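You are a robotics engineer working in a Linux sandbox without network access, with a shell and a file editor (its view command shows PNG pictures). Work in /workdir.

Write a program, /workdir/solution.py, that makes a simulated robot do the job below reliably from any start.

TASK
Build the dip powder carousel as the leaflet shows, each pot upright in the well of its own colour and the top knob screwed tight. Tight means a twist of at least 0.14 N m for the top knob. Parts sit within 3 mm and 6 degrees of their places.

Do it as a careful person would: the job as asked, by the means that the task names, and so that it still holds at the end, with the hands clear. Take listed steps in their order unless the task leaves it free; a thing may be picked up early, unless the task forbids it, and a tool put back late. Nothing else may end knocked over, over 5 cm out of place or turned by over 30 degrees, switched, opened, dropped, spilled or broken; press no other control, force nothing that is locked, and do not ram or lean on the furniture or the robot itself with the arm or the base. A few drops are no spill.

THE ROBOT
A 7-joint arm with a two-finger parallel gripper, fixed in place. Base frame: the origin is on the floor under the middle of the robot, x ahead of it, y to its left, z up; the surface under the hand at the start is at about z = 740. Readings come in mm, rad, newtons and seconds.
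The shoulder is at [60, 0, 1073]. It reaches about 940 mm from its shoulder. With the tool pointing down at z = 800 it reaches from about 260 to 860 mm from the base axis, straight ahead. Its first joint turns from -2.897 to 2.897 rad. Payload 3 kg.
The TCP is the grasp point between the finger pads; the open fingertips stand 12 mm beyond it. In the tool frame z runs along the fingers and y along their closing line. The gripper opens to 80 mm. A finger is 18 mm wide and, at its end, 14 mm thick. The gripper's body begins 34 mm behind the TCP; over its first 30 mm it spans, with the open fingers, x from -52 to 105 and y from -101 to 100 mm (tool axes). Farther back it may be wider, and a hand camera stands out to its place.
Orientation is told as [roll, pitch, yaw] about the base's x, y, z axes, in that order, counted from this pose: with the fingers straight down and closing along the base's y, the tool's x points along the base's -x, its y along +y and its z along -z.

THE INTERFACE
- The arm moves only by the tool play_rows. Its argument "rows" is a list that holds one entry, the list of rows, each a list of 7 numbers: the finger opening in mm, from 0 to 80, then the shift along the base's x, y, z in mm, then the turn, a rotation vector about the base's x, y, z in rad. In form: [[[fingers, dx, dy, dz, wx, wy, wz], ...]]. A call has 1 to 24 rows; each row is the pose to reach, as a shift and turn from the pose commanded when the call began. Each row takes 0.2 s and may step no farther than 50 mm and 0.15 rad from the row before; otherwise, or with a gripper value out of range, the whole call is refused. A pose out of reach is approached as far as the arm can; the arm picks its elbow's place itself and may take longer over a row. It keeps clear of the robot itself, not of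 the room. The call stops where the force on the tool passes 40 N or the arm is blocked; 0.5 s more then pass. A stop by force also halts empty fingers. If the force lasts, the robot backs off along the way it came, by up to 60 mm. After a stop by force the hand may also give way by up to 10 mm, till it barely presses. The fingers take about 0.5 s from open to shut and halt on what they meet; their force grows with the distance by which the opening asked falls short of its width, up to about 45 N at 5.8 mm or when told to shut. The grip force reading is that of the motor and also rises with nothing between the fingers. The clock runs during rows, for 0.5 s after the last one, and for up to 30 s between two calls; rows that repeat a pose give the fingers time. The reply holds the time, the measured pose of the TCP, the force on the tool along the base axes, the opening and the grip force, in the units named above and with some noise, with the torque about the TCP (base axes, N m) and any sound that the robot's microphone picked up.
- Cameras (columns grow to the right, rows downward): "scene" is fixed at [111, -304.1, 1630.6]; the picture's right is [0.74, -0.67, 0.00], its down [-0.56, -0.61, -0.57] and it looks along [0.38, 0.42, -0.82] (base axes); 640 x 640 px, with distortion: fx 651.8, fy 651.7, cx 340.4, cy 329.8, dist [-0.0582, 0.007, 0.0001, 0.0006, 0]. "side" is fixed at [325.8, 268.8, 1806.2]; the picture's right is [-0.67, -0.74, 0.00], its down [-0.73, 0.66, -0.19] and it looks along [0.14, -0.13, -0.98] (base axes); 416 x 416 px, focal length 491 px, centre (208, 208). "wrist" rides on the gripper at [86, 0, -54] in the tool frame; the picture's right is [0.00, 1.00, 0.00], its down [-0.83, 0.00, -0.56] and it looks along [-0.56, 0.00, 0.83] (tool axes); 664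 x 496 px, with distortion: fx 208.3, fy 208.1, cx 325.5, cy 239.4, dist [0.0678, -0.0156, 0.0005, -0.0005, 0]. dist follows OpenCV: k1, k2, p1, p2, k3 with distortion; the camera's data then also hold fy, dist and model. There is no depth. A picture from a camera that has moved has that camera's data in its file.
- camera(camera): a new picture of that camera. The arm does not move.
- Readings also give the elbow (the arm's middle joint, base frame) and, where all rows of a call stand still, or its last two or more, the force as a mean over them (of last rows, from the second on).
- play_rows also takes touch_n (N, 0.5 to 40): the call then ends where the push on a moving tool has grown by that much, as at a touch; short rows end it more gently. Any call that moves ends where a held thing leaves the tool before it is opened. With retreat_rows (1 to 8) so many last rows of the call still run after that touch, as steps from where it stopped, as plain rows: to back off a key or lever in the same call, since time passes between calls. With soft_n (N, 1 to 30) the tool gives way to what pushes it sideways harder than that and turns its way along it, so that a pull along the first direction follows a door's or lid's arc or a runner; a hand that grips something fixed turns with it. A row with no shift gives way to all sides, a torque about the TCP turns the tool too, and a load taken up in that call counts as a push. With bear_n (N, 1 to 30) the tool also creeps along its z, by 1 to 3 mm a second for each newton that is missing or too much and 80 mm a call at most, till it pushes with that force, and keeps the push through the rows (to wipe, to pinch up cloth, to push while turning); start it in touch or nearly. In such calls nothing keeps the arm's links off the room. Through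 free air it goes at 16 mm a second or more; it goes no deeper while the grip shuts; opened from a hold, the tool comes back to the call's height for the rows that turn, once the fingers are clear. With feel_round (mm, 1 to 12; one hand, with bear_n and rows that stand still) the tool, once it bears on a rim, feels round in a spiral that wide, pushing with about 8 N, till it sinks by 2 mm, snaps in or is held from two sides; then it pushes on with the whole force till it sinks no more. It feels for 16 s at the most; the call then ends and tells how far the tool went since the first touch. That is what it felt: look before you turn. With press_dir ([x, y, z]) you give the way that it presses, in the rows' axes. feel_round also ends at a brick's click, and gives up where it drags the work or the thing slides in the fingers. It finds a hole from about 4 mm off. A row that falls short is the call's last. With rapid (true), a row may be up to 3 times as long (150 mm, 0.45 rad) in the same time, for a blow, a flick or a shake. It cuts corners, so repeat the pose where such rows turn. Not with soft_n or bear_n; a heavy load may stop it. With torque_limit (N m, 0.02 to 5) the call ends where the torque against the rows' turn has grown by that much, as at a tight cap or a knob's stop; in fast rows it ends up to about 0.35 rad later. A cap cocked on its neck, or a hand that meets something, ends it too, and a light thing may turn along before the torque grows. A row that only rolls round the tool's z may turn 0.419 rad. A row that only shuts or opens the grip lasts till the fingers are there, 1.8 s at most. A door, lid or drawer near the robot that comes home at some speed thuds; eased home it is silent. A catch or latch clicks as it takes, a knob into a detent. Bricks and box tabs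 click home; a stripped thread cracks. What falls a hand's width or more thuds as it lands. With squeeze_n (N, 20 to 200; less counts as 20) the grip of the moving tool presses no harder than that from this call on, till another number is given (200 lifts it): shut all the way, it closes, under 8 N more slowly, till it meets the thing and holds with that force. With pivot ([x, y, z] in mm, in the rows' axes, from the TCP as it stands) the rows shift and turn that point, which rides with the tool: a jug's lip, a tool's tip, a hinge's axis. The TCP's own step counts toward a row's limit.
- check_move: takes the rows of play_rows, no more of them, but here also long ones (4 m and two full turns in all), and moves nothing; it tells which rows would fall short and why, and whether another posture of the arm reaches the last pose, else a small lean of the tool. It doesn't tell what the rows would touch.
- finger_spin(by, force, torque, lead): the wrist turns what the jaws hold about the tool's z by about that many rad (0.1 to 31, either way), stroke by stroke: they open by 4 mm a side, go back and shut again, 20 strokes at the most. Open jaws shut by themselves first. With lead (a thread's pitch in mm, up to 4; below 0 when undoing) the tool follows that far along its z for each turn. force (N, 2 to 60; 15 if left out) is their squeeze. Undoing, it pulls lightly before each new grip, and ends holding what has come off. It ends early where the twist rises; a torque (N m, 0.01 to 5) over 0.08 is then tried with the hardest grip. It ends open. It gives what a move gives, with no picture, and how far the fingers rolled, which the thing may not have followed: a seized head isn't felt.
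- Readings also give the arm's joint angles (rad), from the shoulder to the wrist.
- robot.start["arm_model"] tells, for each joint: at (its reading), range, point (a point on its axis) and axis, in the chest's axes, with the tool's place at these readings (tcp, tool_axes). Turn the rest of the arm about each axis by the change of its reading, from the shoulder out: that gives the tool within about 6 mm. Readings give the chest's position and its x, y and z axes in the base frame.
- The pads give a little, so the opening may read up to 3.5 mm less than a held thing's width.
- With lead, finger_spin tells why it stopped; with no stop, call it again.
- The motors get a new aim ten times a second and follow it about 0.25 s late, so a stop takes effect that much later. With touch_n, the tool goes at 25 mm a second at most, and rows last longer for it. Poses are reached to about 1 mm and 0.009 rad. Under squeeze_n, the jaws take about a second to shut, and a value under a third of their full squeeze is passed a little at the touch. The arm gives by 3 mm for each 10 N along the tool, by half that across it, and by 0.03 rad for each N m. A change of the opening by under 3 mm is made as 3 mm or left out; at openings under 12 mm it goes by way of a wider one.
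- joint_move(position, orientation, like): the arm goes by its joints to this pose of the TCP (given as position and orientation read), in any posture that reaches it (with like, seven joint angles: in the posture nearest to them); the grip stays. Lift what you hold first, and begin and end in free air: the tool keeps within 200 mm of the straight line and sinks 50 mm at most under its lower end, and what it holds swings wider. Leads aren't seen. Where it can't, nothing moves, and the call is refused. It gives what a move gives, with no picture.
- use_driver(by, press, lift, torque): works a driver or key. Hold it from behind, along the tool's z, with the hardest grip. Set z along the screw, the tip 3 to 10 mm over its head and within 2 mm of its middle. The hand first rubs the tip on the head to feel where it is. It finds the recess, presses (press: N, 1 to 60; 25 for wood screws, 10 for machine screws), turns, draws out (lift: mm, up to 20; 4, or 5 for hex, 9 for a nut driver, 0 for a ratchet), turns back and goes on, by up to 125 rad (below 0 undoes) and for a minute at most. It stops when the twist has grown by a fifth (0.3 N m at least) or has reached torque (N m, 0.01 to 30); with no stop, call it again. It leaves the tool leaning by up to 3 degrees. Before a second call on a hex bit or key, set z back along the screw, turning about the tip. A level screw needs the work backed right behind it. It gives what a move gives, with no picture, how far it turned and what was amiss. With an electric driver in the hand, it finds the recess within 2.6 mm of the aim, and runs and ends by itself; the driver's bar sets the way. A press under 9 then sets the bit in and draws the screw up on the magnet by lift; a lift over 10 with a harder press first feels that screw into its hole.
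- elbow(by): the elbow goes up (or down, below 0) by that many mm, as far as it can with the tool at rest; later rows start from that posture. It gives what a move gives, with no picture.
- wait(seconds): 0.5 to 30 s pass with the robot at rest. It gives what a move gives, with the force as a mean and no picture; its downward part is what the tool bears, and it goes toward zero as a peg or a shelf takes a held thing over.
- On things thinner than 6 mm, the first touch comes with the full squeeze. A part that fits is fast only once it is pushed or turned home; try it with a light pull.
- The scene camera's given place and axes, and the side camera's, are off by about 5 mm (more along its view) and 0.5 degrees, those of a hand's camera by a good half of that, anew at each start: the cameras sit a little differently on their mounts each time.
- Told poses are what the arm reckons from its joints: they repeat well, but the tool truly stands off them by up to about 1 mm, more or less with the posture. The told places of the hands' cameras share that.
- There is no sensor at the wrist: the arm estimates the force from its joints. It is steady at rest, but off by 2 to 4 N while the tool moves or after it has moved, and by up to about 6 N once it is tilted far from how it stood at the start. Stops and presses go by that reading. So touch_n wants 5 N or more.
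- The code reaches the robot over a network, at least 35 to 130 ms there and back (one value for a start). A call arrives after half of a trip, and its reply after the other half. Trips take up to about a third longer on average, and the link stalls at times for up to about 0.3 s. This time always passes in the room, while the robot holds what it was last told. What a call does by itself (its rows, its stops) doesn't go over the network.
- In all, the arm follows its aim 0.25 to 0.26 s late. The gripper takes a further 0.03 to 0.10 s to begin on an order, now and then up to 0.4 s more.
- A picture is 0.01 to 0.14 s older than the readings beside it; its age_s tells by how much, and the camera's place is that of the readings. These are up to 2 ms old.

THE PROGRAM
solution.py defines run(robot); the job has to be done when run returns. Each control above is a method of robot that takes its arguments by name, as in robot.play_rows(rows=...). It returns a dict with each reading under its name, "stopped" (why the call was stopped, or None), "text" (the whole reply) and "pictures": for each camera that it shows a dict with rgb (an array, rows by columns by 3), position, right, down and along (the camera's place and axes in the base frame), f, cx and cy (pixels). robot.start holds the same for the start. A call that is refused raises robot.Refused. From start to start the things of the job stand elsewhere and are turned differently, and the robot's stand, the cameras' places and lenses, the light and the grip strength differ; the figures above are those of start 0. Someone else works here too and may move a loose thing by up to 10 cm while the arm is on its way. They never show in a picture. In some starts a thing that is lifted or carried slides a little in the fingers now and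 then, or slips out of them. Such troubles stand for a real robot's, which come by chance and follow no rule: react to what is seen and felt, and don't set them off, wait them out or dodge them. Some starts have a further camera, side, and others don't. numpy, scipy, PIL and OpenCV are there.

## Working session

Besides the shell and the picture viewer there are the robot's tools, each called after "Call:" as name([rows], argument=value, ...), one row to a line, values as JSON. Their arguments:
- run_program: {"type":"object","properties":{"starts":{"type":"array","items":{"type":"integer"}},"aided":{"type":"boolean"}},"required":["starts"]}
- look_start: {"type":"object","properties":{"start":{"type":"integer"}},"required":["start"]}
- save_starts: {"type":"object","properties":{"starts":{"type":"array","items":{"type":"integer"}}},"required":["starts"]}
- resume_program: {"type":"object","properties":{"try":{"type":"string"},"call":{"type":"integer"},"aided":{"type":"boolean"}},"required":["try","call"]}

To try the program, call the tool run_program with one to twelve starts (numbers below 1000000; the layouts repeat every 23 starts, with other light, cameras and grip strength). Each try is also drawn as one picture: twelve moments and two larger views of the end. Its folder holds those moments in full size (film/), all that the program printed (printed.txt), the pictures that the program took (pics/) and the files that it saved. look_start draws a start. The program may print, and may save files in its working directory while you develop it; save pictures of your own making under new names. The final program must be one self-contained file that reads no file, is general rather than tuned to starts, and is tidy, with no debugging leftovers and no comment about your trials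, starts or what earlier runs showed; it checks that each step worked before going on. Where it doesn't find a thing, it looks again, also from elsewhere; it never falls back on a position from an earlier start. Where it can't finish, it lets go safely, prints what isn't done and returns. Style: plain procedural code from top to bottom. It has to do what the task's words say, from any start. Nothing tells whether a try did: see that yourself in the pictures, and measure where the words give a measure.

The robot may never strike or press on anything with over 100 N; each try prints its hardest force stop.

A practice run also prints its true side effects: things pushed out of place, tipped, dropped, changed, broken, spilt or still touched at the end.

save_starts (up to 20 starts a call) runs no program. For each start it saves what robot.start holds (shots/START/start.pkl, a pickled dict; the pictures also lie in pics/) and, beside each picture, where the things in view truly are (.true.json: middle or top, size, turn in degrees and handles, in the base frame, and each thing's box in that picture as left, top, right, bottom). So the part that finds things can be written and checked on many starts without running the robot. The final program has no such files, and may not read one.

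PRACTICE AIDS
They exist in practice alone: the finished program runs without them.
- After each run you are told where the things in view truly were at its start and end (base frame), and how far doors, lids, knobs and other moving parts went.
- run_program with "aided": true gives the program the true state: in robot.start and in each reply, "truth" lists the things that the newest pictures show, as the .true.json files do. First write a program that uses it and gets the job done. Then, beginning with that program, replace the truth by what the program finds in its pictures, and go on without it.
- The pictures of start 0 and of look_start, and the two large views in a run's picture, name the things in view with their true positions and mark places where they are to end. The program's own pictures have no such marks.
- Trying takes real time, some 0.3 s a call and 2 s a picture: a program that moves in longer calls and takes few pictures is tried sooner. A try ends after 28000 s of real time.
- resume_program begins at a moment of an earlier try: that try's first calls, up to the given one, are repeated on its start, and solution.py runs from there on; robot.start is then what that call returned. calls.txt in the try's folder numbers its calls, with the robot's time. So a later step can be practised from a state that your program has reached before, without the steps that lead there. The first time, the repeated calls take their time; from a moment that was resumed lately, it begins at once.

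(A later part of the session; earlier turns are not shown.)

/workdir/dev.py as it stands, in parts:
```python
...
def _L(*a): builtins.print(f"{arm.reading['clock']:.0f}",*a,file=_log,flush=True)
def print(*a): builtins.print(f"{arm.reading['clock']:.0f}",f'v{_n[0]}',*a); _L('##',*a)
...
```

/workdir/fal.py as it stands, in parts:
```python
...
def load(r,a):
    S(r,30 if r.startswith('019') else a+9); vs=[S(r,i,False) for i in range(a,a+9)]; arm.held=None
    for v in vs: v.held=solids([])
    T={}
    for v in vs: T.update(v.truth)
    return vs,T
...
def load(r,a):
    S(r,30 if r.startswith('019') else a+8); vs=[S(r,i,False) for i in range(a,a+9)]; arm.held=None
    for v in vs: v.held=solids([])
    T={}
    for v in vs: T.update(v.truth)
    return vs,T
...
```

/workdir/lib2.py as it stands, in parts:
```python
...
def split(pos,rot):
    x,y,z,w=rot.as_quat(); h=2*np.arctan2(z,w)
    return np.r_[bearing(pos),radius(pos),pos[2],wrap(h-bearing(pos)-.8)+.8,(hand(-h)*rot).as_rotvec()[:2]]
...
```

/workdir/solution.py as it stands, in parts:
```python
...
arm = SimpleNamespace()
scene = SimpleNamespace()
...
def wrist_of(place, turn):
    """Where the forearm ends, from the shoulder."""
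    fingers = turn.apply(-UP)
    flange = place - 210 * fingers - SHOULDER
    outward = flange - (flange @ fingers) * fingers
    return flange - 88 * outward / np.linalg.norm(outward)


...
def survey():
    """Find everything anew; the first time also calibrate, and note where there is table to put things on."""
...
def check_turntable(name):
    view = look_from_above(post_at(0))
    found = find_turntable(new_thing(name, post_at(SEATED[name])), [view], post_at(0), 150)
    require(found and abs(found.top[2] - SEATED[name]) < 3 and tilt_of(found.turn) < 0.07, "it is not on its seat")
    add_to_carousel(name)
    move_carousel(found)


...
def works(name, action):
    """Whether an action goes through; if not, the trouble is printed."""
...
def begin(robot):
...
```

Call:
run_program(starts=[12,13,14,15])

```text
start 12: the program ran to its end; ended at 1184 s after 607 calls; force stops 0; side effects: none; picture: runs/031_start12/film.png
truly, at the start (base frame, mm): carousel foot middle [429.0, 350.0, 802.0], turned -51.0 degrees; red powder pot middle [240.0, 487.0, 763.0], turned -45.0 degrees; orange powder pot middle [217.0, 339.0, 763.0], turned 156.0 degrees; yellow powder pot middle [198.0, 646.0, 757.0], turned -90.0 degrees; green powder pot middle [77.0, 571.0, 757.0], turned 179.0 degrees; blue powder pot middle [356.0, 479.0, 763.0], turned 151.0 degrees; purple powder pot middle [196.0, 443.0, 763.0], turned -45.0 degrees; white turntable middle [482.0, 147.0, 756.0], turned -48.0 degrees; white powder pot middle [241.0, 398.0, 763.0], turned -45.0 degrees; pink powder pot middle [284.0, 531.0, 763.0], turned -45.0 degrees; beige powder pot middle [152.0, 400.0, 763.0], turned -45.0 degrees; brown powder pot middle [285.0, 442.0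, 763.0], turned -45.0 degrees; grey powder pot middle [151.0, 489.0, 763.0], turned -45.0 degrees; black powder pot middle [194.0, 532.0, 763.0], turned -45.0 degrees; teal turntable middle [629.0, 269.0, 756.0], turned -45.0 degrees; spacer sleeve middle [412.0, 593.0, 754.0], turned -101.0 degrees
truly, at the end (base frame, mm): carousel foot middle [429.0, 351.0, 802.0], turned -51.0 degrees; red powder pot middle [373.0, 339.0, 782.0], turned -122.0 degrees; orange powder pot middle [411.0, 297.0, 782.0], turned 15.0 degrees; yellow powder pot middle [467.0, 310.0, 782.0], turned -24.0 degrees; green powder pot middle [484.0, 364.0, 782.0], turned -109.0 degrees; blue powder pot middle [445.0, 406.0, 782.0], turned -25.0 degrees; purple powder pot middle [391.0, 394.0, 782.0], turned 86.0 degrees; white turntable middle [429.0, 351.0, 776.0], turned -48.0 degrees; white powder pot middle [373.0, 338.0, 842.0], turned -107.0 degrees; pink powder pot middle [412.0, 297.0, 842.0], turned -43.0 degrees; beige powder pot middle [467.0, 310.0, 842.0], turned -2.0 degrees; brown powder pot middle [483.0, 366.0, 842.0], turned 126.0 degrees; grey powder pot middle [444.0, 406.0, 842.0], turned 125.0 degrees; black powder pot middle [388.0, 393.0, 842.0], turned -161.0 degrees; teal turntable middle [428.0, 351.0, 836.0], turned -46.0 degrees; spacer sleeve middle [429.0, 351.0, 806.0], turned -83.0 degrees
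green pot: it slipped out of the fingers
green pot: it does not sit in its well
The carousel is built.

start 13: the program ran to its end; ended at 1309 s after 643 calls; force stops 0; side effects: none; picture: runs/031_start13/film.png
truly, at the start (base frame, mm): carousel foot middle [631.0, 112.0, 802.0], turned -175.0 degrees; red powder pot middle [564.0, 325.0, 763.0], turned -90.0 degrees; orange powder pot middle [440.0, 261.0, 763.0], turned -90.0 degrees; yellow powder pot middle [625.0, 479.0, 757.0], turned -177.0 degrees; green powder pot middle [426.0, 415.0, 763.0], turned 159.0 degrees; blue powder pot middle [618.0, 319.0, 763.0], turned -91.0 degrees; purple powder pot middle [502.0, 325.0, 763.0], turned -90.0 degrees; white turntable middle [491.0, -107.0, 756.0], turned 180.0 degrees; white powder pot middle [502.0, 261.0, 763.0], turned -90.0 degrees; pink powder pot middle [691.0, 248.0, 763.0], turned 91.0 degrees; beige powder pot middle [440.0, 325.0, 763.0], turned -90.0 degrees; brown powder pot middle [613.0, 250.0, 763.0], turned -94.0 degrees; grey powder pot middle [427.0, 477.0, 757.0], turned -1.0 degrees; black powder pot middle [564.0, 389.0, 763.0], turned -90.0 degrees; teal turntable middle [686.0, -133.0, 756.0], turned -91.0 degrees; spacer sleeve middle [742.0, 369.0, 751.0], turned 82.0 degrees
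truly, at the end (base frame, mm): carousel foot middle [631.0, 112.0, 802.0], turned -175.0 degrees; red powder pot middle [577.0, 131.0, 782.0], turned -152.0 degrees; orange powder pot middle [588.0, 75.0, 782.0], turned -42.0 degrees; yellow powder pot middle [641.0, 56.0, 782.0], turned -106.0 degrees; green powder pot middle [684.0, 93.0, 782.0], turned -98.0 degrees; blue powder pot middle [674.0, 149.0, 782.0], turned 162.0 degrees; purple powder pot middle [621.0, 168.0, 782.0], turned 145.0 degrees; white turntable middle [631.0, 112.0, 776.0], turned -79.0 degrees; white powder pot middle [577.0, 131.0, 842.0], turned -139.0 degrees; pink powder pot middle [588.0, 75.0, 842.0], turned -88.0 degrees; beige powder pot middle [642.0, 55.0, 842.0], turned -37.0 degrees; brown powder pot middle [685.0, 93.0, 842.0], turned 126.0 degrees; grey powder pot middle [674.0, 149.0, 842.0], turned 158.0 degrees; black powder pot middle [621.0, 168.0, 842.0], turned 153.0 degrees; teal turntable middle [631.0, 112.0, 836.0], turned -79.0 degrees; spacer sleeve middle [631.0, 112.0, 806.0], turned -48.0 degrees
sleeve: it has to be stood up and gripped anew
sleeve: it is not on the post
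sleeve: it has to be stood up and gripped anew
sleeve: it is not on the post
The carousel is built.

start 14: the program ran to its end; ended at 913 s after 530 calls; force stops 0; side effects: spin knob is still touched; picture: runs/031_start14/film.png
truly, at the start (base frame, mm): carousel foot middle [473.0, 428.0, 802.0], turned -138.0 degrees; red powder pot middle [310.0, 558.0, 763.0], turned -45.0 degrees; orange powder pot middle [268.0, 425.0, 763.0], turned -45.0 degrees; yellow powder pot middle [282.0, 760.0, 757.0], turned -51.0 degrees; green powder pot middle [177.0, 515.0, 763.0], turned -45.0 degrees; blue powder pot middle [400.0, 556.0, 763.0], turned -45.0 degrees; purple powder pot middle [267.0, 514.0, 763.0], turned -45.0 degrees; white turntable middle [568.0, 213.0, 756.0], turned -47.0 degrees; white powder pot middle [312.0, 469.0, 763.0], turned -45.0 degrees; pink powder pot middle [354.0, 602.0, 763.0], turned -45.0 degrees; beige powder pot middle [223.0, 470.0, 763.0], turned -45.0 degrees; brown powder pot middle [356.0, 513.0, 763.0], turned -45.0 degrees; grey powder pot middle [156.0, 608.0, 757.0], turned -160.0 degrees; black powder pot middle [240.0, 619.0, 763.0], turned 139.0 degrees; teal turntable middle [700.0, 339.0, 756.0], turned -45.0 degrees; spacer sleeve middle [491.0, 666.0, 754.0], turned 170.0 degrees
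truly, at the end (base frame, mm): carousel foot middle [473.0, 428.0, 802.0], turned -138.0 degrees; red powder pot middle [418.0, 411.0, 782.0], turned -35.0 degrees; orange powder pot middle [460.0, 372.0, 782.0], turned -161.0 degrees; yellow powder pot middle [515.0, 387.0, 782.0], turned 1.0 degrees; green powder pot middle [529.0, 443.0, 782.0], turned 55.0 degrees; blue powder pot middle [488.0, 483.0, 782.0], turned 110.0 degrees; purple powder pot middle [433.0, 467.0, 782.0], turned -179.0 degrees; white turntable middle [474.0, 427.0, 776.0], turned -44.0 degrees; white powder pot middle [419.0, 411.0, 842.0], turned -65.0 degrees; pink powder pot middle [462.0, 372.0, 842.0], turned -39.0 degrees; beige powder pot middle [515.0, 389.0, 842.0], turned 11.0 degrees; brown powder pot middle [529.0, 445.0, 842.0], turned 145.0 degrees; grey powder pot middle [486.0, 483.0, 842.0], turned 6.0 degrees; black powder pot middle [432.0, 467.0, 842.0], turned 21.0 degrees; teal turntable middle [473.0, 428.0, 836.0], turned -42.0 degrees; spacer sleeve middle [473.0, 427.0, 806.0], turned -166.0 degrees
knob: the arm fell short
knob: the arm fell short
knob: the arm fell short
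knob: the arm fell short
knob: the arm fell short
Not done: knob

start 15: the program ran to its end; ended at 1238 s after 626 calls; force stops 0; side effects: none; picture: runs/031_start15/film.png
truly, at the start (base frame, mm): carousel foot middle [671.0, 46.0, 802.0], turned -76.0 degrees; red powder pot middle [614.0, 275.0, 763.0], turned -90.0 degrees; orange powder pot middle [490.0, 211.0, 763.0], turned -90.0 degrees; yellow powder pot middle [732.0, 387.0, 760.0], turned -91.0 degrees; green powder pot middle [490.0, 339.0, 763.0], turned -90.0 degrees; blue powder pot middle [679.0, 198.0, 763.0], turned 48.0 degrees; purple powder pot middle [552.0, 275.0, 763.0], turned -90.0 degrees; white turntable middle [539.0, -161.0, 756.0], turned -99.0 degrees; white powder pot middle [552.0, 211.0, 763.0], turned -90.0 degrees; pink powder pot middle [676.0, 275.0, 763.0], turned -90.0 degrees; beige powder pot middle [490.0, 275.0, 763.0], turned -90.0 degrees; brown powder pot middle [614.0, 211.0, 763.0], turned -90.0 degrees; grey powder pot middle [506.0, 434.0, 757.0], turned -9.0 degrees; black powder pot middle [644.0, 409.0, 757.0], turned 150.0 degrees; teal turntable middle [737.0, -153.0, 756.0], turned -89.0 degrees; spacer sleeve middle [863.0, 290.0, 754.0], turned -177.0 degrees
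truly, at the end (base frame, mm): carousel foot middle [671.0, 46.0, 802.0], turned -76.0 degrees; red powder pot middle [619.0, 70.0, 782.0], turned -162.0 degrees; orange powder pot middle [624.0, 14.0, 782.0], turned 163.0 degrees; yellow powder pot middle [675.0, -11.0, 782.0], turned -34.0 degrees; green powder pot middle [722.0, 21.0, 782.0], turned -58.0 degrees; blue powder pot middle [718.0, 78.0, 782.0], turned -126.0 degrees; purple powder pot middle [667.0, 102.0, 782.0], turned -136.0 degrees; white turntable middle [671.0, 46.0, 776.0], turned -85.0 degrees; white powder pot middle [621.0, 71.0, 842.0], turned -141.0 degrees; pink powder pot middle [624.0, 14.0, 842.0], turned -90.0 degrees; beige powder pot middle [675.0, -12.0, 842.0], turned -36.0 degrees; brown powder pot middle [722.0, 19.0, 842.0], turned 84.0 degrees; grey powder pot middle [720.0, 76.0, 842.0], turned 151.0 degrees; black powder pot middle [669.0, 102.0, 842.0], turned 30.0 degrees; teal turntable middle [672.0, 45.0, 836.0], turned -86.0 degrees; spacer sleeve middle [672.0, 46.0, 806.0], turned -125.0 degrees
green pot: it is not where it was
green pot: it does not sit in its well
sleeve: it has to be stood up and gripped anew
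sleeve: it is not on the post
The carousel is built.
```

View /workdir/runs/031_start14/film.png

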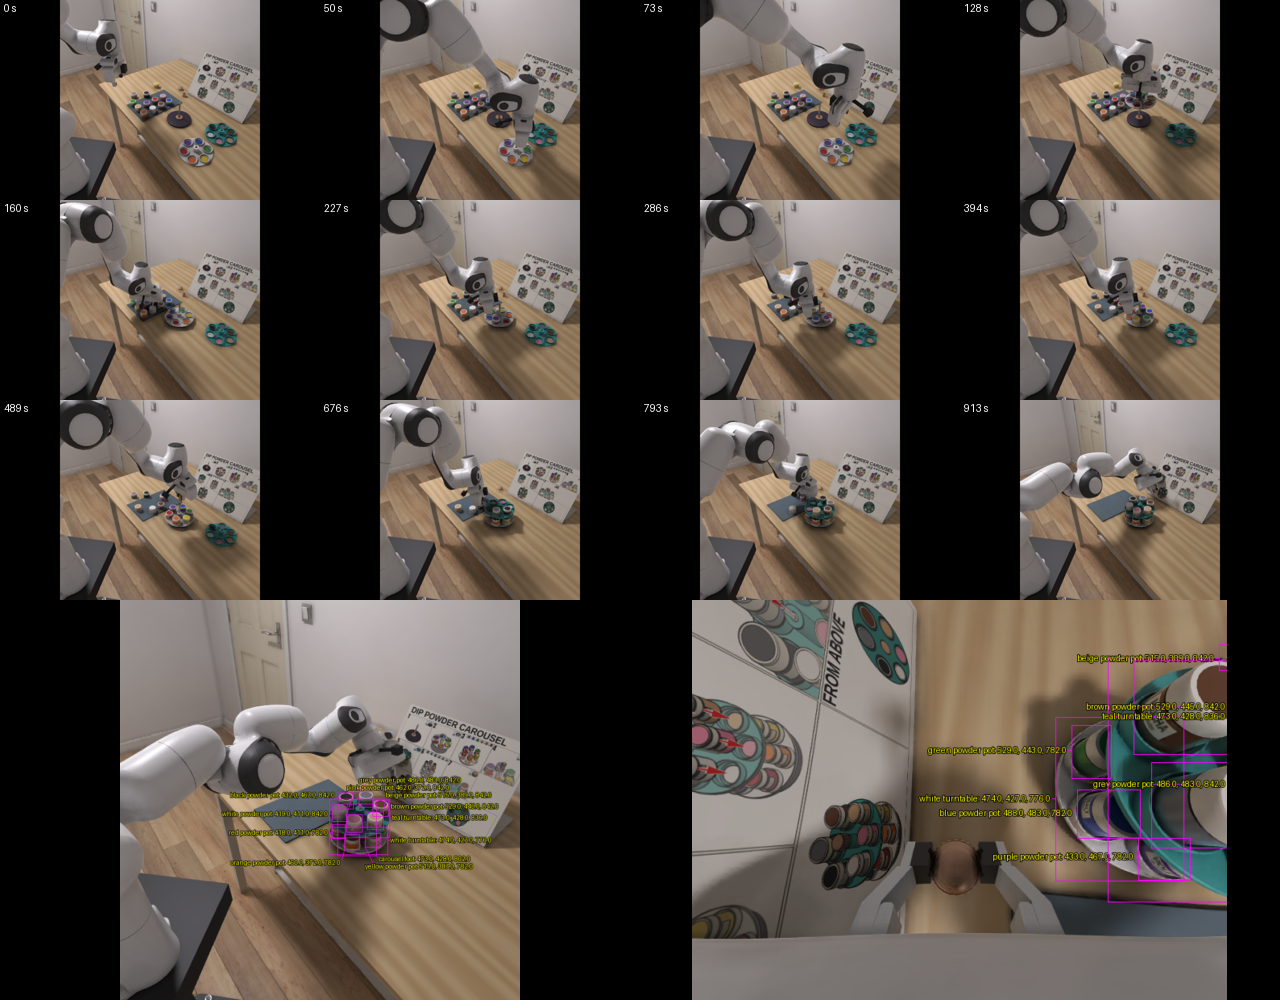

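```bash
cd /workdir && tail -22 runs/031_start14/calls.txt | cut -c1-200; ls runs/031_start14/pics | tail -6; ls runs/031_start14
```

```text
509 875.3 s play_rows
510 877.7 s play_rows
511 879.5 s play_rows
512 879.6 s camera
513 885.4 s play_rows
514 886.8 s play_rows
515 888.0 s play_rows
516 889.3 s play_rows
517 889.4 s camera
518 891.1 s play_rows
519 893.5 s play_rows
520 894.9 s play_rows
521 896.8 s play_rows
522 898.8 s play_rows
523 902.1 s play_rows
524 903.6 s play_rows
525 904.5 s play_rows
526 905.9 s play_rows
527 906.8 s play_rows
528 908.2 s play_rows
529 909.3 s play_rows
530 912.9 s play_rows
558_wrist.json
558_wrist.png
562_wrist.json
562_wrist.png
568_wrist.json
568_wrist.png
calls.txt
film
film.png
pics
printed.txt
solution.py
```

```bash
cd /workdir && cat > t55.py <<'E'
import json,glob,numpy as np
for f in sorted(glob.glob('runs/031_start14/pics/*wrist.json'))[-3:]:
    d=json.load(open(f)); print(f[-14:],d['position'],d['along'],d['right'])
E
python t55.py; cat > inj4.py <<'E'

_play=play
def play(poses,**o):
    try: return _play(poses,**o)
    finally:
        _L('play',len(poses),arm.place,np.round(arm.reading['orientation'],2).tolist(),'q',np.round(arm.reading['joint angles'],2).tolist(),'W',max(round(np.linalg.norm(wrist_of(*p))) for p in poses),[l for l in arm.reading['text'].split('\n') if 'reach' in l])
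def run(robot):
    begin(robot); survey(); print(scene.things['knob'].top,scene.leaflet)
    works('t',partial(fit_turntable,'white turntable')); check_turntable('white turntable')
    for n in list(scene.things):
        if n=='sleeve': works(n,partial(fetch,n)); works(n,free_hand)
    works('k',partial(fetch,'knob')); works('k',free_hand); works('k',free_hand)
E
cat src/[a-e]_*.py dev.py inj4.py > solution.py
```

```text
558_wrist.json [347.7, 389.8, 985.6] [0.3754, 0.1082, -0.9205] [-0.2756, 0.9613, 0.0006]
562_wrist.json [485.9, 754.3, 1015.5] [0.1986, 0.0452, -0.979] [0.2025, -0.9792, -0.0042]
568_wrist.json [484.3, 755.3, 888.2] [0.19, 0.0444, -0.9808] [0.2026, -0.9793, -0.0051]
```

Call:
run_program(starts=[14], aided=true)

```text
start 14: the program ran to its end; ended at 234 s after 114 calls; force stops 0; side effects: none; picture: runs/032_start14/film.png
truly, at the start (base frame, mm): carousel foot middle [473.0, 428.0, 802.0], turned -138.0 degrees; red powder pot middle [310.0, 558.0, 763.0], turned -45.0 degrees; orange powder pot middle [268.0, 425.0, 763.0], turned -45.0 degrees; yellow powder pot middle [282.0, 760.0, 757.0], turned -51.0 degrees; green powder pot middle [177.0, 515.0, 763.0], turned -45.0 degrees; blue powder pot middle [400.0, 556.0, 763.0], turned -45.0 degrees; purple powder pot middle [267.0, 514.0, 763.0], turned -45.0 degrees; white turntable middle [568.0, 213.0, 756.0], turned -47.0 degrees; white powder pot middle [312.0, 469.0, 763.0], turned -45.0 degrees; pink powder pot middle [354.0, 602.0, 763.0], turned -45.0 degrees; beige powder pot middle [223.0, 470.0, 763.0], turned -45.0 degrees; brown powder pot middle [356.0, 513.0, 763.0], turned -45.0 degrees; grey powder pot middle [156.0, 608.0, 757.0],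 turned -160.0 degrees; black powder pot middle [240.0, 619.0, 763.0], turned 139.0 degrees; teal turntable middle [700.0, 339.0, 756.0], turned -45.0 degrees; spacer sleeve middle [491.0, 666.0, 754.0], turned 170.0 degrees
truly, at the end (base frame, mm): carousel foot middle [473.0, 428.0, 802.0], turned -138.0 degrees; red powder pot middle [310.0, 558.0, 763.0], turned -45.0 degrees; orange powder pot middle [268.0, 425.0, 763.0], turned -45.0 degrees; yellow powder pot middle [282.0, 760.0, 757.0], turned -51.0 degrees; green powder pot middle [177.0, 515.0, 763.0], turned -45.0 degrees; blue powder pot middle [400.0, 556.0, 763.0], turned -45.0 degrees; purple powder pot middle [267.0, 514.0, 763.0], turned -45.0 degrees; white turntable middle [473.0, 428.0, 776.0], turned 15.0 degrees; white powder pot middle [312.0, 469.0, 763.0], turned -45.0 degrees; pink powder pot middle [354.0, 602.0, 763.0], turned -45.0 degrees; beige powder pot middle [223.0, 470.0, 763.0], turned -45.0 degrees; brown powder pot middle [356.0, 513.0, 763.0], turned -45.0 degrees; grey powder pot middle [156.0, 608.0, 757.0], turned -160.0 degrees; black powder pot middle [240.0, 619.0, 763.0], turned 139.0 degrees; teal turntable middle [700.0, 339.0, 756.0], turned -45.0 degrees; spacer sleeve middle [570.0, 168.0, 754.0], turned 113.0 degrees
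74 v14 [463.8 750.4 763. ] namespace(foot=array([675. , 577.5, 740. ]), away=array([0.7, 0.7, 0. ]))
```

```bash
cd /workdir && cat src/a_head.py && cat src/d_move.py
```

```text
"""Build the dip powder carousel. Lengths are in mm, angles in rad, forces in N.

A thing's pose is the middle of its top face and its turn. A hand pose is the
place of the TCP and the turn from the pose with the fingers straight down.
"""
from copy import copy
from functools import partial
from types import SimpleNamespace

import cv2
import numpy as np
from scipy.ndimage import gaussian_filter1d, maximum_filter
from scipy.optimize import least_squares, linear_sum_assignment
from scipy.spatial.transform import Rotation

UP = np.array([0.0, 0.0, 1.0])
FLAT = np.array([1.0, 1.0, 0.0])
TOOL_DOWN = np.diag([-1.0, 1.0, -1.0])
SHOULDER = np.array([60.0, 0.0, 1073.0])
UPPER_ARM, FOREARM, FOREARM_CRANK, SAFE_BEND = 326.6, 392.8, 0.212, 0.12
TABLE, MAT = 740.0, 746.0

# Radius and height of each kind of part.
SIZE = {"foot": (70, 124), "turntable": (82, 32), "pot": (20, 34), "sleeve": (11, 28), "knob": (15, 23)}
COPPER = ("sleeve", "knob")
# The small parts' convex outlines, as radius and height from the middle.
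PROFILE = {"pot": [(18.5, -17), (20, 6), (20, 16), (19, 17)], "sleeve": [(11, -14), (11, 14)],
           "knob": [(8.5, -11.5), (15.3, -6.5), (15.3, 6), (9.5, 10), (3, 11.5)]}
# The tilts at which a small part may come to rest.
TILTS = {"pot": (0, np.pi / 2, np.pi), "sleeve": (0, np.pi / 2), "knob": (0, 0.45, np.pi / 2, np.pi)}
# Heights of the parts' tops in the finished carousel.
SEATED = {"foot": 864.0, "white turntable": 792.0, "sleeve": 820.0, "teal turntable": 852.0, "knob": 876.0}
WELL_CIRCLE, WELL_FLOOR, WELL_WALL = 57.0, 27.0, 9.0
THREAD_PITCH, KNOB_TORQUE = 1.25, 0.22
LEAFLET_WIDTH, LEAFLET_SLOPE = 420.0, np.radians(60)

# The leaflet's order, which also runs clockwise round each turntable.
WELLS = {"white turntable": ["purple", "blue", "green", "yellow", "orange", "red"],
         "teal turntable": ["black", "grey", "brown", "beige", "pink", "white"]}
# Colours as fractions of the white of a lid.
WOOD, TEAL = np.array([0.733, 0.614, 0.471]), np.array([0.31, 0.65, 0.63])
COLOURS = {"purple": (0.53, 0.33, 0.72), "blue": (0.26, 0.39, 0.81), "green": (0.29, 0.65, 0.33),
           "yellow": (1.01, 0.87, 0.24), "orange": (1.03, 0.52, 0.24), "red": (0.84, 0.24, 0.27),
           "black": (0.18, 0.18, 0.18), "grey": (0.51, 0.53, 0.55), "brown": (0.40, 0.26, 0.18),
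           "beige": (0.83, 0.67, 0.51), "pink": (0.94, 0.59, 0.72), "white": (1.0, 1.0, 1.0)}

# How each kind is gripped: depth of the TCP under its top, finger opening before and during the grip,
# the width that the fingers then read, and the most force. The pots break in a hard grip.
GRIP = {"turntable": SimpleNamespace(depth=3, open=46, shut=0, width=25.4, force=200),
        "pot": SimpleNamespace(depth=7, open=50, shut=35.5, width=38.0, force=20),
        "sleeve": SimpleNamespace(depth=3, open=44, shut=0, width=21.0, force=200),
        "knob": SimpleNamespace(depth=6, open=50, shut=0, width=28.8, force=200)}
RELEASE_OPENING, FINGERTIP, PALM = 45, 12, 34
# Leans of the hand to try for a grip, and the most that it can lean close to the table.
LEANS, LEAN_RANGE = (-0.8, -0.65, -0.5, -0.35, -0.2, 0, 0.16, 0.23, 0.3, 0.4), (-1.05, 0.4)
# Heights of the TCP at which a load passes over the loose parts, over everything, and well clear of everything.
LOW_HEIGHT, CLEAR_HEIGHT, HIGH_HEIGHT = 834.0, 915.0, 1020.0
# How far a measurement may take each kind from its known pose: x, y, z and the turns about them.
PLAY = {"foot": (8, 8, 0.3, 0.002, 0.002, 0.001), "turntable": (8, 8, 1, 0.01, 0.01, 0.1),
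        "pot": (6, 6, 2, 0.1, 0.1, 0.001), "sleeve": (6, 6, 0.3, 0.01, 0.01, 0.001)}

arm = SimpleNamespace()
scene = SimpleNamespace()


# ---------------------------------------------------------------- geometry

def unit(angle):
    return np.stack([np.cos(angle), np.sin(angle), np.zeros_like(angle, float)], -1)


def wrap(angle):
    return (angle + np.pi) % (2 * np.pi) - np.pi


def span(vector):
    """Length as seen from above."""
    return np.hypot(vector[..., 0], vector[..., 1])


def bearing(point, origin=SHOULDER):
    return np.arctan2(point[1] - origin[1], point[0] - origin[0])


def at_height(place, height):
    return place * FLAT + height * UP


def round_shoulder(angle, distance, height):
    return at_height(SHOULDER + distance * unit(angle), height)


def circle(count):
    return unit(np.arange(count) * 2 * np.pi / count)


def turned(heading, lean=0.0):
    """A turn about the vertical; with a lean, the hand's camera side goes down."""
    return Rotation.from_euler("xyz", [0, -lean, heading])


def heading_of(turn):
    _, _, z, w = turn.as_quat()
    return wrap(2 * np.arctan2(z, w))


def tilt_of(turn):
    return np.arccos(np.clip(turn.apply(UP)[2], -1, 1))


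def new_thing(name, top, yaw=0.0):
    return SimpleNamespace(name=name, kind=name.split()[-1], top=np.array(top, float), turn=turned(yaw), filled=[])


def colour_of(name):
    return name.split()[0]


def fallen(thing):
    return tilt_of(thing.turn) > 1


def middle_of(thing):
    return thing.top - thing.turn.apply(SIZE[thing.kind][1] / 2 * UP)


def well(turntable, colour):
    """The middle of a well's floor."""
    angle = -WELLS[turntable.name].index(colour) * np.pi / 3
    return turntable.top + turntable.turn.apply(WELL_CIRCLE * unit(angle) - WELL_FLOOR * UP)


def solids(things):
    """Upright cylinders round these things, as rows of x, y, top, radius, height."""
    rows = []
    for thing in things:
        radius, height = SIZE[thing.kind]
        if thing.kind == "foot":
            rows += [[*thing.top, 4.5, height], [*thing.top - 104 * UP, 20, 20], [*thing.top - 110 * UP, radius, 14]]
        elif thing.kind == "turntable":
            rows += [[*thing.top, 13, height], [*thing.top - 18 * UP, radius, 14]]
            rows += [[*well(thing, colour) + 34 * UP, *SIZE["pot"]] for colour in thing.filled]
        else:
            tilt = tilt_of(thing.turn)
            rise = radius * np.sin(tilt) + height / 2 * abs(np.cos(tilt))
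            spread = min(radius + height / 2 * np.sin(tilt), np.hypot(radius, height / 2))
            rows.append([*middle_of(thing) + rise * UP, spread, 2 * rise])
    return np.array(rows).reshape(-1, 5)


def free_radius(points):
    """How far points lie from the nearest thing, as seen from above."""
    blocks = solids(scene.things.values())
    return (span(points[..., None, :] - blocks[:, :3]) - blocks[:, 3]).min(-1)


def before_leaflet(points):
    """How far points lie in front of the leaflet's plane."""
    return (points - scene.leaflet.foot) @ (np.cos(LEAFLET_SLOPE) * UP - np.sin(LEAFLET_SLOPE) * scene.leaflet.away)


def beside_leaflet(points):
    return abs((points - scene.leaflet.foot) @ np.cross(UP, scene.leaflet.away)) - LEAFLET_WIDTH / 2 - 15


def off_leaflet(points):
    return np.maximum(before_leaflet(points), beside_leaflet(points))


# ---------------------------------------------------------------- moving

def require(condition, trouble):
    if not condition:
        raise RuntimeError(trouble)


def read(reply):
    """Take in the readings of a call; notice if a held thing is gone."""
    arm.reading, arm.place = reply, np.array(reply["position"], float)
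    arm.turn = Rotation.from_euler("xyz", reply["orientation"])
    if arm.held and not grips(arm.held.kind):
        arm.held = None
        raise RuntimeError("it slipped out of the fingers")


def grips(kind):
    return abs(arm.reading["gripper_width"] - GRIP[kind].width) < 2.2 and arm.reading["grip_force"] > 4


def in_hand(load, place, turn):
    """Where a load, given in the frame of the hand's pose, is with the hand in this pose."""
    thing = copy(load)
    thing.top, thing.turn = place + turn.apply(load.top), turn * load.turn
    return thing


def held_thing():
    return in_hand(arm.held, arm.place, arm.turn)


def hold(thing):
    """Note how a thing sits in the fingers, which centre it between them."""
    arm.held = copy(thing)
    arm.held.top, arm.held.turn = arm.turn.inv().apply(thing.top - arm.place) * [1, 0, 1], arm.turn.inv() * thing.turn


def look():
    return make_view(arm.robot.camera(camera="wrist")["pictures"]["wrist"])


def play(poses, **options):
    """Run through hand poses; False if something stopped the hand."""
    for first in range(0, len(poses), 24):
        rows = [[arm.opening, *(place - arm.place), *(turn * arm.turn.inv()).as_rotvec()]
                for place, turn in poses[first:first + 24]]
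        read(arm.robot.play_rows(rows=[np.array(rows).tolist()], **options))
        require("out of reach" not in arm.reading["text"], "the arm fell short")
        if arm.reading["stopped"]:
            return False
    return True


def polar(place, turn, usual_twist):
    """A hand pose as bearing, distance, height, the wrist's twist and two tilts."""
    twist = wrap(heading_of(turn) - bearing(place) - usual_twist) + usual_twist
    tilts = (turned(-heading_of(turn)) * turn).as_rotvec()[:2]
    return np.r_[bearing(place), span(place - SHOULDER), place[2], twist, tilts]


def from_polar(angle, distance, height, twist, *tilts):
    return round_shoulder(angle, distance, height), turned(angle + twist) * Rotation.from_rotvec([*tilts, 0])


def polar_ends(place, turn):
    """The hand's pose now and at a goal, with the twist counted so that the wrist stays within its range."""
    return polar(arm.place, arm.turn, -arm.reading["joint angles"][6]), polar(place, turn, 0.8)


def glide(place, turn, step=42, **options):
    """Move to a pose along an arc round the shoulder, by about `step` a row."""
    start, end = polar_ends(place, turn)
    way = end - start
    length = np.linalg.norm([way[0] * max(start[1], end[1]), way[1], way[2]])
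    count = int(max(length / step, (abs(way[0] + way[3]) + np.linalg.norm(way[4:])) / 0.12)) + 1
    shares = np.minimum(np.arange(1, count + 3) / count, 1)
    return play([from_polar(*start + share * way) for share in shares], **options)


def settle(place, turn):
    for _ in range(2):
        if np.linalg.norm(place - arm.place) > 0.4 or (turn * arm.turn.inv()).magnitude() > 0.006:
            require(glide(place, turn, 3), "the hand is blocked")


def creep(place, turn, step=5):
    """Move slowly; False if the hand or its load touches something."""
    return glide(place, turn, step, touch_n=7)


def approach(place, turn):
    require(creep(place, turn) or creep(place, turn), "something is in the way")
    settle(place, turn)


def rise(height=CLEAR_HEIGHT):
    if arm.place[2] < height - 5:
        require(glide(at_height(arm.place, height), arm.turn, 20), "the hand is caught")


def straighten():
    """Undo the roll that the upper arm gathers as the arm picks its own postures, before a joint gets to its end."""
    if abs(arm.reading["joint angles"][2]) > 1.1:
        rise(HIGH_HEIGHT)
        angle, _, _, twist, *_ = polar(arm.place, arm.turn, 0.8)
        pose = {key: arm.reading[key] for key in ("position", "orientation")}
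        read(arm.robot.joint_move(**pose, like=[angle, 0, 0, 2.3, 0, 1, -twist]))


def travel(place, turn):
    """Go to a pose above everything. Wide swings and turns are made well within reach and clear of the leaflet."""
    rise()
    straighten()
    if abs(bearing(place) - bearing(arm.place)) > 0.2 or (turn * arm.turn.inv()).magnitude() > 0.4:
        height = max(arm.place[2], place[2])
        for end, end_turn in ((arm.place, arm.turn), (place, turn)):
            if span(end - SHOULDER) > 735:
                require(glide(round_shoulder(bearing(end), 700, height), end_turn), "the way is blocked")
    require(glide(place, turn), "the way is blocked")
    if abs((arm.reading["elbow"] - SHOULDER) @ unit(bearing(place) + np.pi / 2)) > 70:
        read(arm.robot.elbow(by=100))


def set_fingers(opening, **options):
    arm.opening = opening
    play([(arm.place, arm.turn)] * 3, **options)


# ---------------------------------------------------------------- room for the hand

def wrist_of(place, turn):
    """Where the forearm ends, from the shoulder."""
    fingers = turn.apply(-UP)
    flange = place - 210 * fingers - SHOULDER
    outward = flange - (flange @ fingers) * fingers
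    return flange - 88 * outward / np.linalg.norm(outward)


def wrist_bend(place, turn):
    """The angle from the forearm to the fingers. If it falls below zero, the wrist may roll over and get stuck."""
    wrist, fingers = wrist_of(place, turn), turn.apply(-UP)
    length = np.linalg.norm(wrist)
    corner = np.arccos(min((length ** 2 + FOREARM ** 2 - UPPER_ARM ** 2) / (2 * length * FOREARM), 1))
    forearm_dip = np.arctan2(-wrist[2], span(wrist)) + corner + FOREARM_CRANK
    return np.arctan2(-fingers[2], fingers @ (wrist * FLAT) / span(wrist)) - forearm_dip


def reachable(place, turn):
    in_range = -1.8 < polar(place, turn, 0.8)[3] < 3.35 and wrist_bend(place, turn) > -0.15
    return in_range and span(place - SHOULDER) > 240 and np.linalg.norm(wrist_of(place, turn)) < 710


def strain(place, turn):
    """A cost for poses in which the wrist is nearly straight, or rolls so that its last joint nears its end."""
    bend = wrist_bend(place, turn)
    roll = np.arctan2(turn.apply(-UP) @ unit(bearing(place) + np.pi / 2), max(bend, SAFE_BEND))
    return 40 * max(SAFE_BEND - bend, 0) + 10 * max(abs(polar(place, turn, 0.8)[3] + roll - 0.8) - 2.5, 0)


def hand_points(opening):
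    """Points on the hand's hull in the frame of its pose: fingers, body, the box on its back and the camera."""
    half = opening / 2
    boxes = [(-9, 9, half, half + 14, -FINGERTIP, 7), (-10, 10, half + 3, half + 20, 12, 18),
             (-11, 11, half + 6, half + 26, 22, PALM), (-25, 25, 0, 102, PALM, 100), (25, 56, 0, 35, 46, 240),
             (-105, -25, 0, 26, 37, 90), (-118, -105, 0, 26, 60, 90)]
    points = []
    for x0, x1, y0, y1, z0, z1 in boxes:
        xs, ys = (np.linspace(low, high, int((high - low) / 7) + 2) for low, high in ((x0, x1), (y0, y1)))
        points += [(x, side * y, z) for x in xs for y in ys for side in (-1, 1)
                   for z in (np.linspace(z0, z1, 4) if x in (x0, x1) or y == y1 else [z0])]
    return np.array(points)


def clearance(points, name):
    """The least distance of points from all things but the named one, the leaflet and the table."""
    blocks = solids(thing for thing in scene.things.values() if thing.name != name)
    beside = span(points[:, None] - blocks[:, :3]) - blocks[:, 3]
    gap = np.maximum(beside, points[:, None, 2] - blocks[:, 2]).min(initial=99)
    return min(gap, off_leaflet(points).min() - 10, 4 * (points[:, 2].min() - TABLE))


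def roomiest(poses, opening, name, least=1):
    """The reachable pose with the most room for the hand at the least cost, or None."""
    hull = hand_points(opening)
    best, best_worth = None, -np.inf
    for pose in sorted(poses, key=lambda pose: pose.cost):
        ends = pose.place, at_height(pose.place, CLEAR_HEIGHT)
        if 10 - pose.cost > best_worth and all(reachable(end, pose.turn) for end in ends):
            room = clearance(pose.place + pose.turn.apply(hull), name)
            if room > least and min(room, 10) - pose.cost > best_worth:
                best, best_worth = pose, min(room, 10) - pose.cost
    return best


def clear_route(start, end, radius):
    """A way over the table on which a load of this radius passes over few other things."""
    grid = ground((start + end) / 2, span(end - start) / 2 + 150, 8, CLEAR_HEIGHT + 30)
    distance, farthest = span(grid - SHOULDER), max(span(start - SHOULDER), span(end - SHOULDER), 720)
    barred = (grid @ scene.leaflet.away < scene.front) | (off_leaflet(grid) < 135)
    barred |= (distance < 300) | (distance > farthest)
    cost = 1 + np.clip(radius + 15 - free_radius(grid), 0, 25) / 3 + 12 * barred
    cost[[0, -1]] = cost[:, [0, -1]] = np.inf
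    cell, last = (np.unravel_index(span(grid - place).argmin(), cost.shape) for place in (start, end))
    moves = [(i, j) for i in (-1, 0, 1) for j in (-1, 0, 1) if i or j]
    total = np.full(cost.shape, np.inf)
    total[last] = 0
    for _ in range(2 * len(grid)):
        total = np.min([total] + [np.roll(total, move, (0, 1)) + cost * np.hypot(*move) for move in moves], 0)
    route = [start]
    while cell != last:
        cell = min(((cell[0] + i, cell[1] + j) for i, j in moves), key=total.__getitem__)
        route.append(grid[cell])
    route = np.array(route + [end]) * FLAT
    route[1:-1] = gaussian_filter1d(route, 1.2, axis=0, mode="nearest")[1:-1]
    return route


def carry(place, turn):
    """Bring the load to a pose, keeping it low and over free ground as far as that can be done."""
    radius, height = SIZE[arm.held.kind]
    disc = ground(0 * UP, 80, 16, 0)
    disc = np.r_[disc[span(disc) < radius], radius * circle(24)]
    load = arm.held.top + arm.held.turn.apply(np.r_[disc, disc - height * UP])
    hull = np.r_[hand_points(GRIP[arm.held.kind].width), load]
    route = clear_route(arm.place, place, radius)
    along = np.r_[0, np.cumsum(span(np.diff(route, axis=0)) + 1e-6)]
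    start, end = polar_ends(place, turn)
    shares = np.linspace(0, 1, int(along[-1] / 28 + abs(end - start)[3:].sum() / 0.12) + 2)
    poses, needs = [], []
    for share in shares:
        point = np.array([np.interp(share * along[-1], along, column) for column in route.T])
        poses.append(from_polar(bearing(point), span(point - SHOULDER), 0, *(start + share * (end - start))[3:]))
        points = point + poses[-1][1].apply(hull)
        levels = np.arange(LOW_HEIGHT, CLEAR_HEIGHT, 10)
        levels = [z for z in levels if wrist_bend(point + z * UP, poses[-1][1]) > SAFE_BEND]
        needs.append(next((z for z in levels if clearance(points + z * UP, None) > 14), CLEAR_HEIGHT))
    needs[0], needs[-1] = max(needs[0], arm.place[2]), max(needs[-1], place[2])
    rows_apart = abs(np.subtract.outer(*[np.arange(len(shares))] * 2))
    heights = (needs - 20 * (rows_apart - 1).clip(0)).max(1)
    require(glide(at_height(arm.place, heights[0]), arm.turn, 20), "it does not come free")
    poses = [(point + z * UP, turn) for (point, turn), z in zip(poses, heights)]
    require(play(poses[1:] + poses[-1:] * 2), "the way is blocked")
    approach(place, turn)
```

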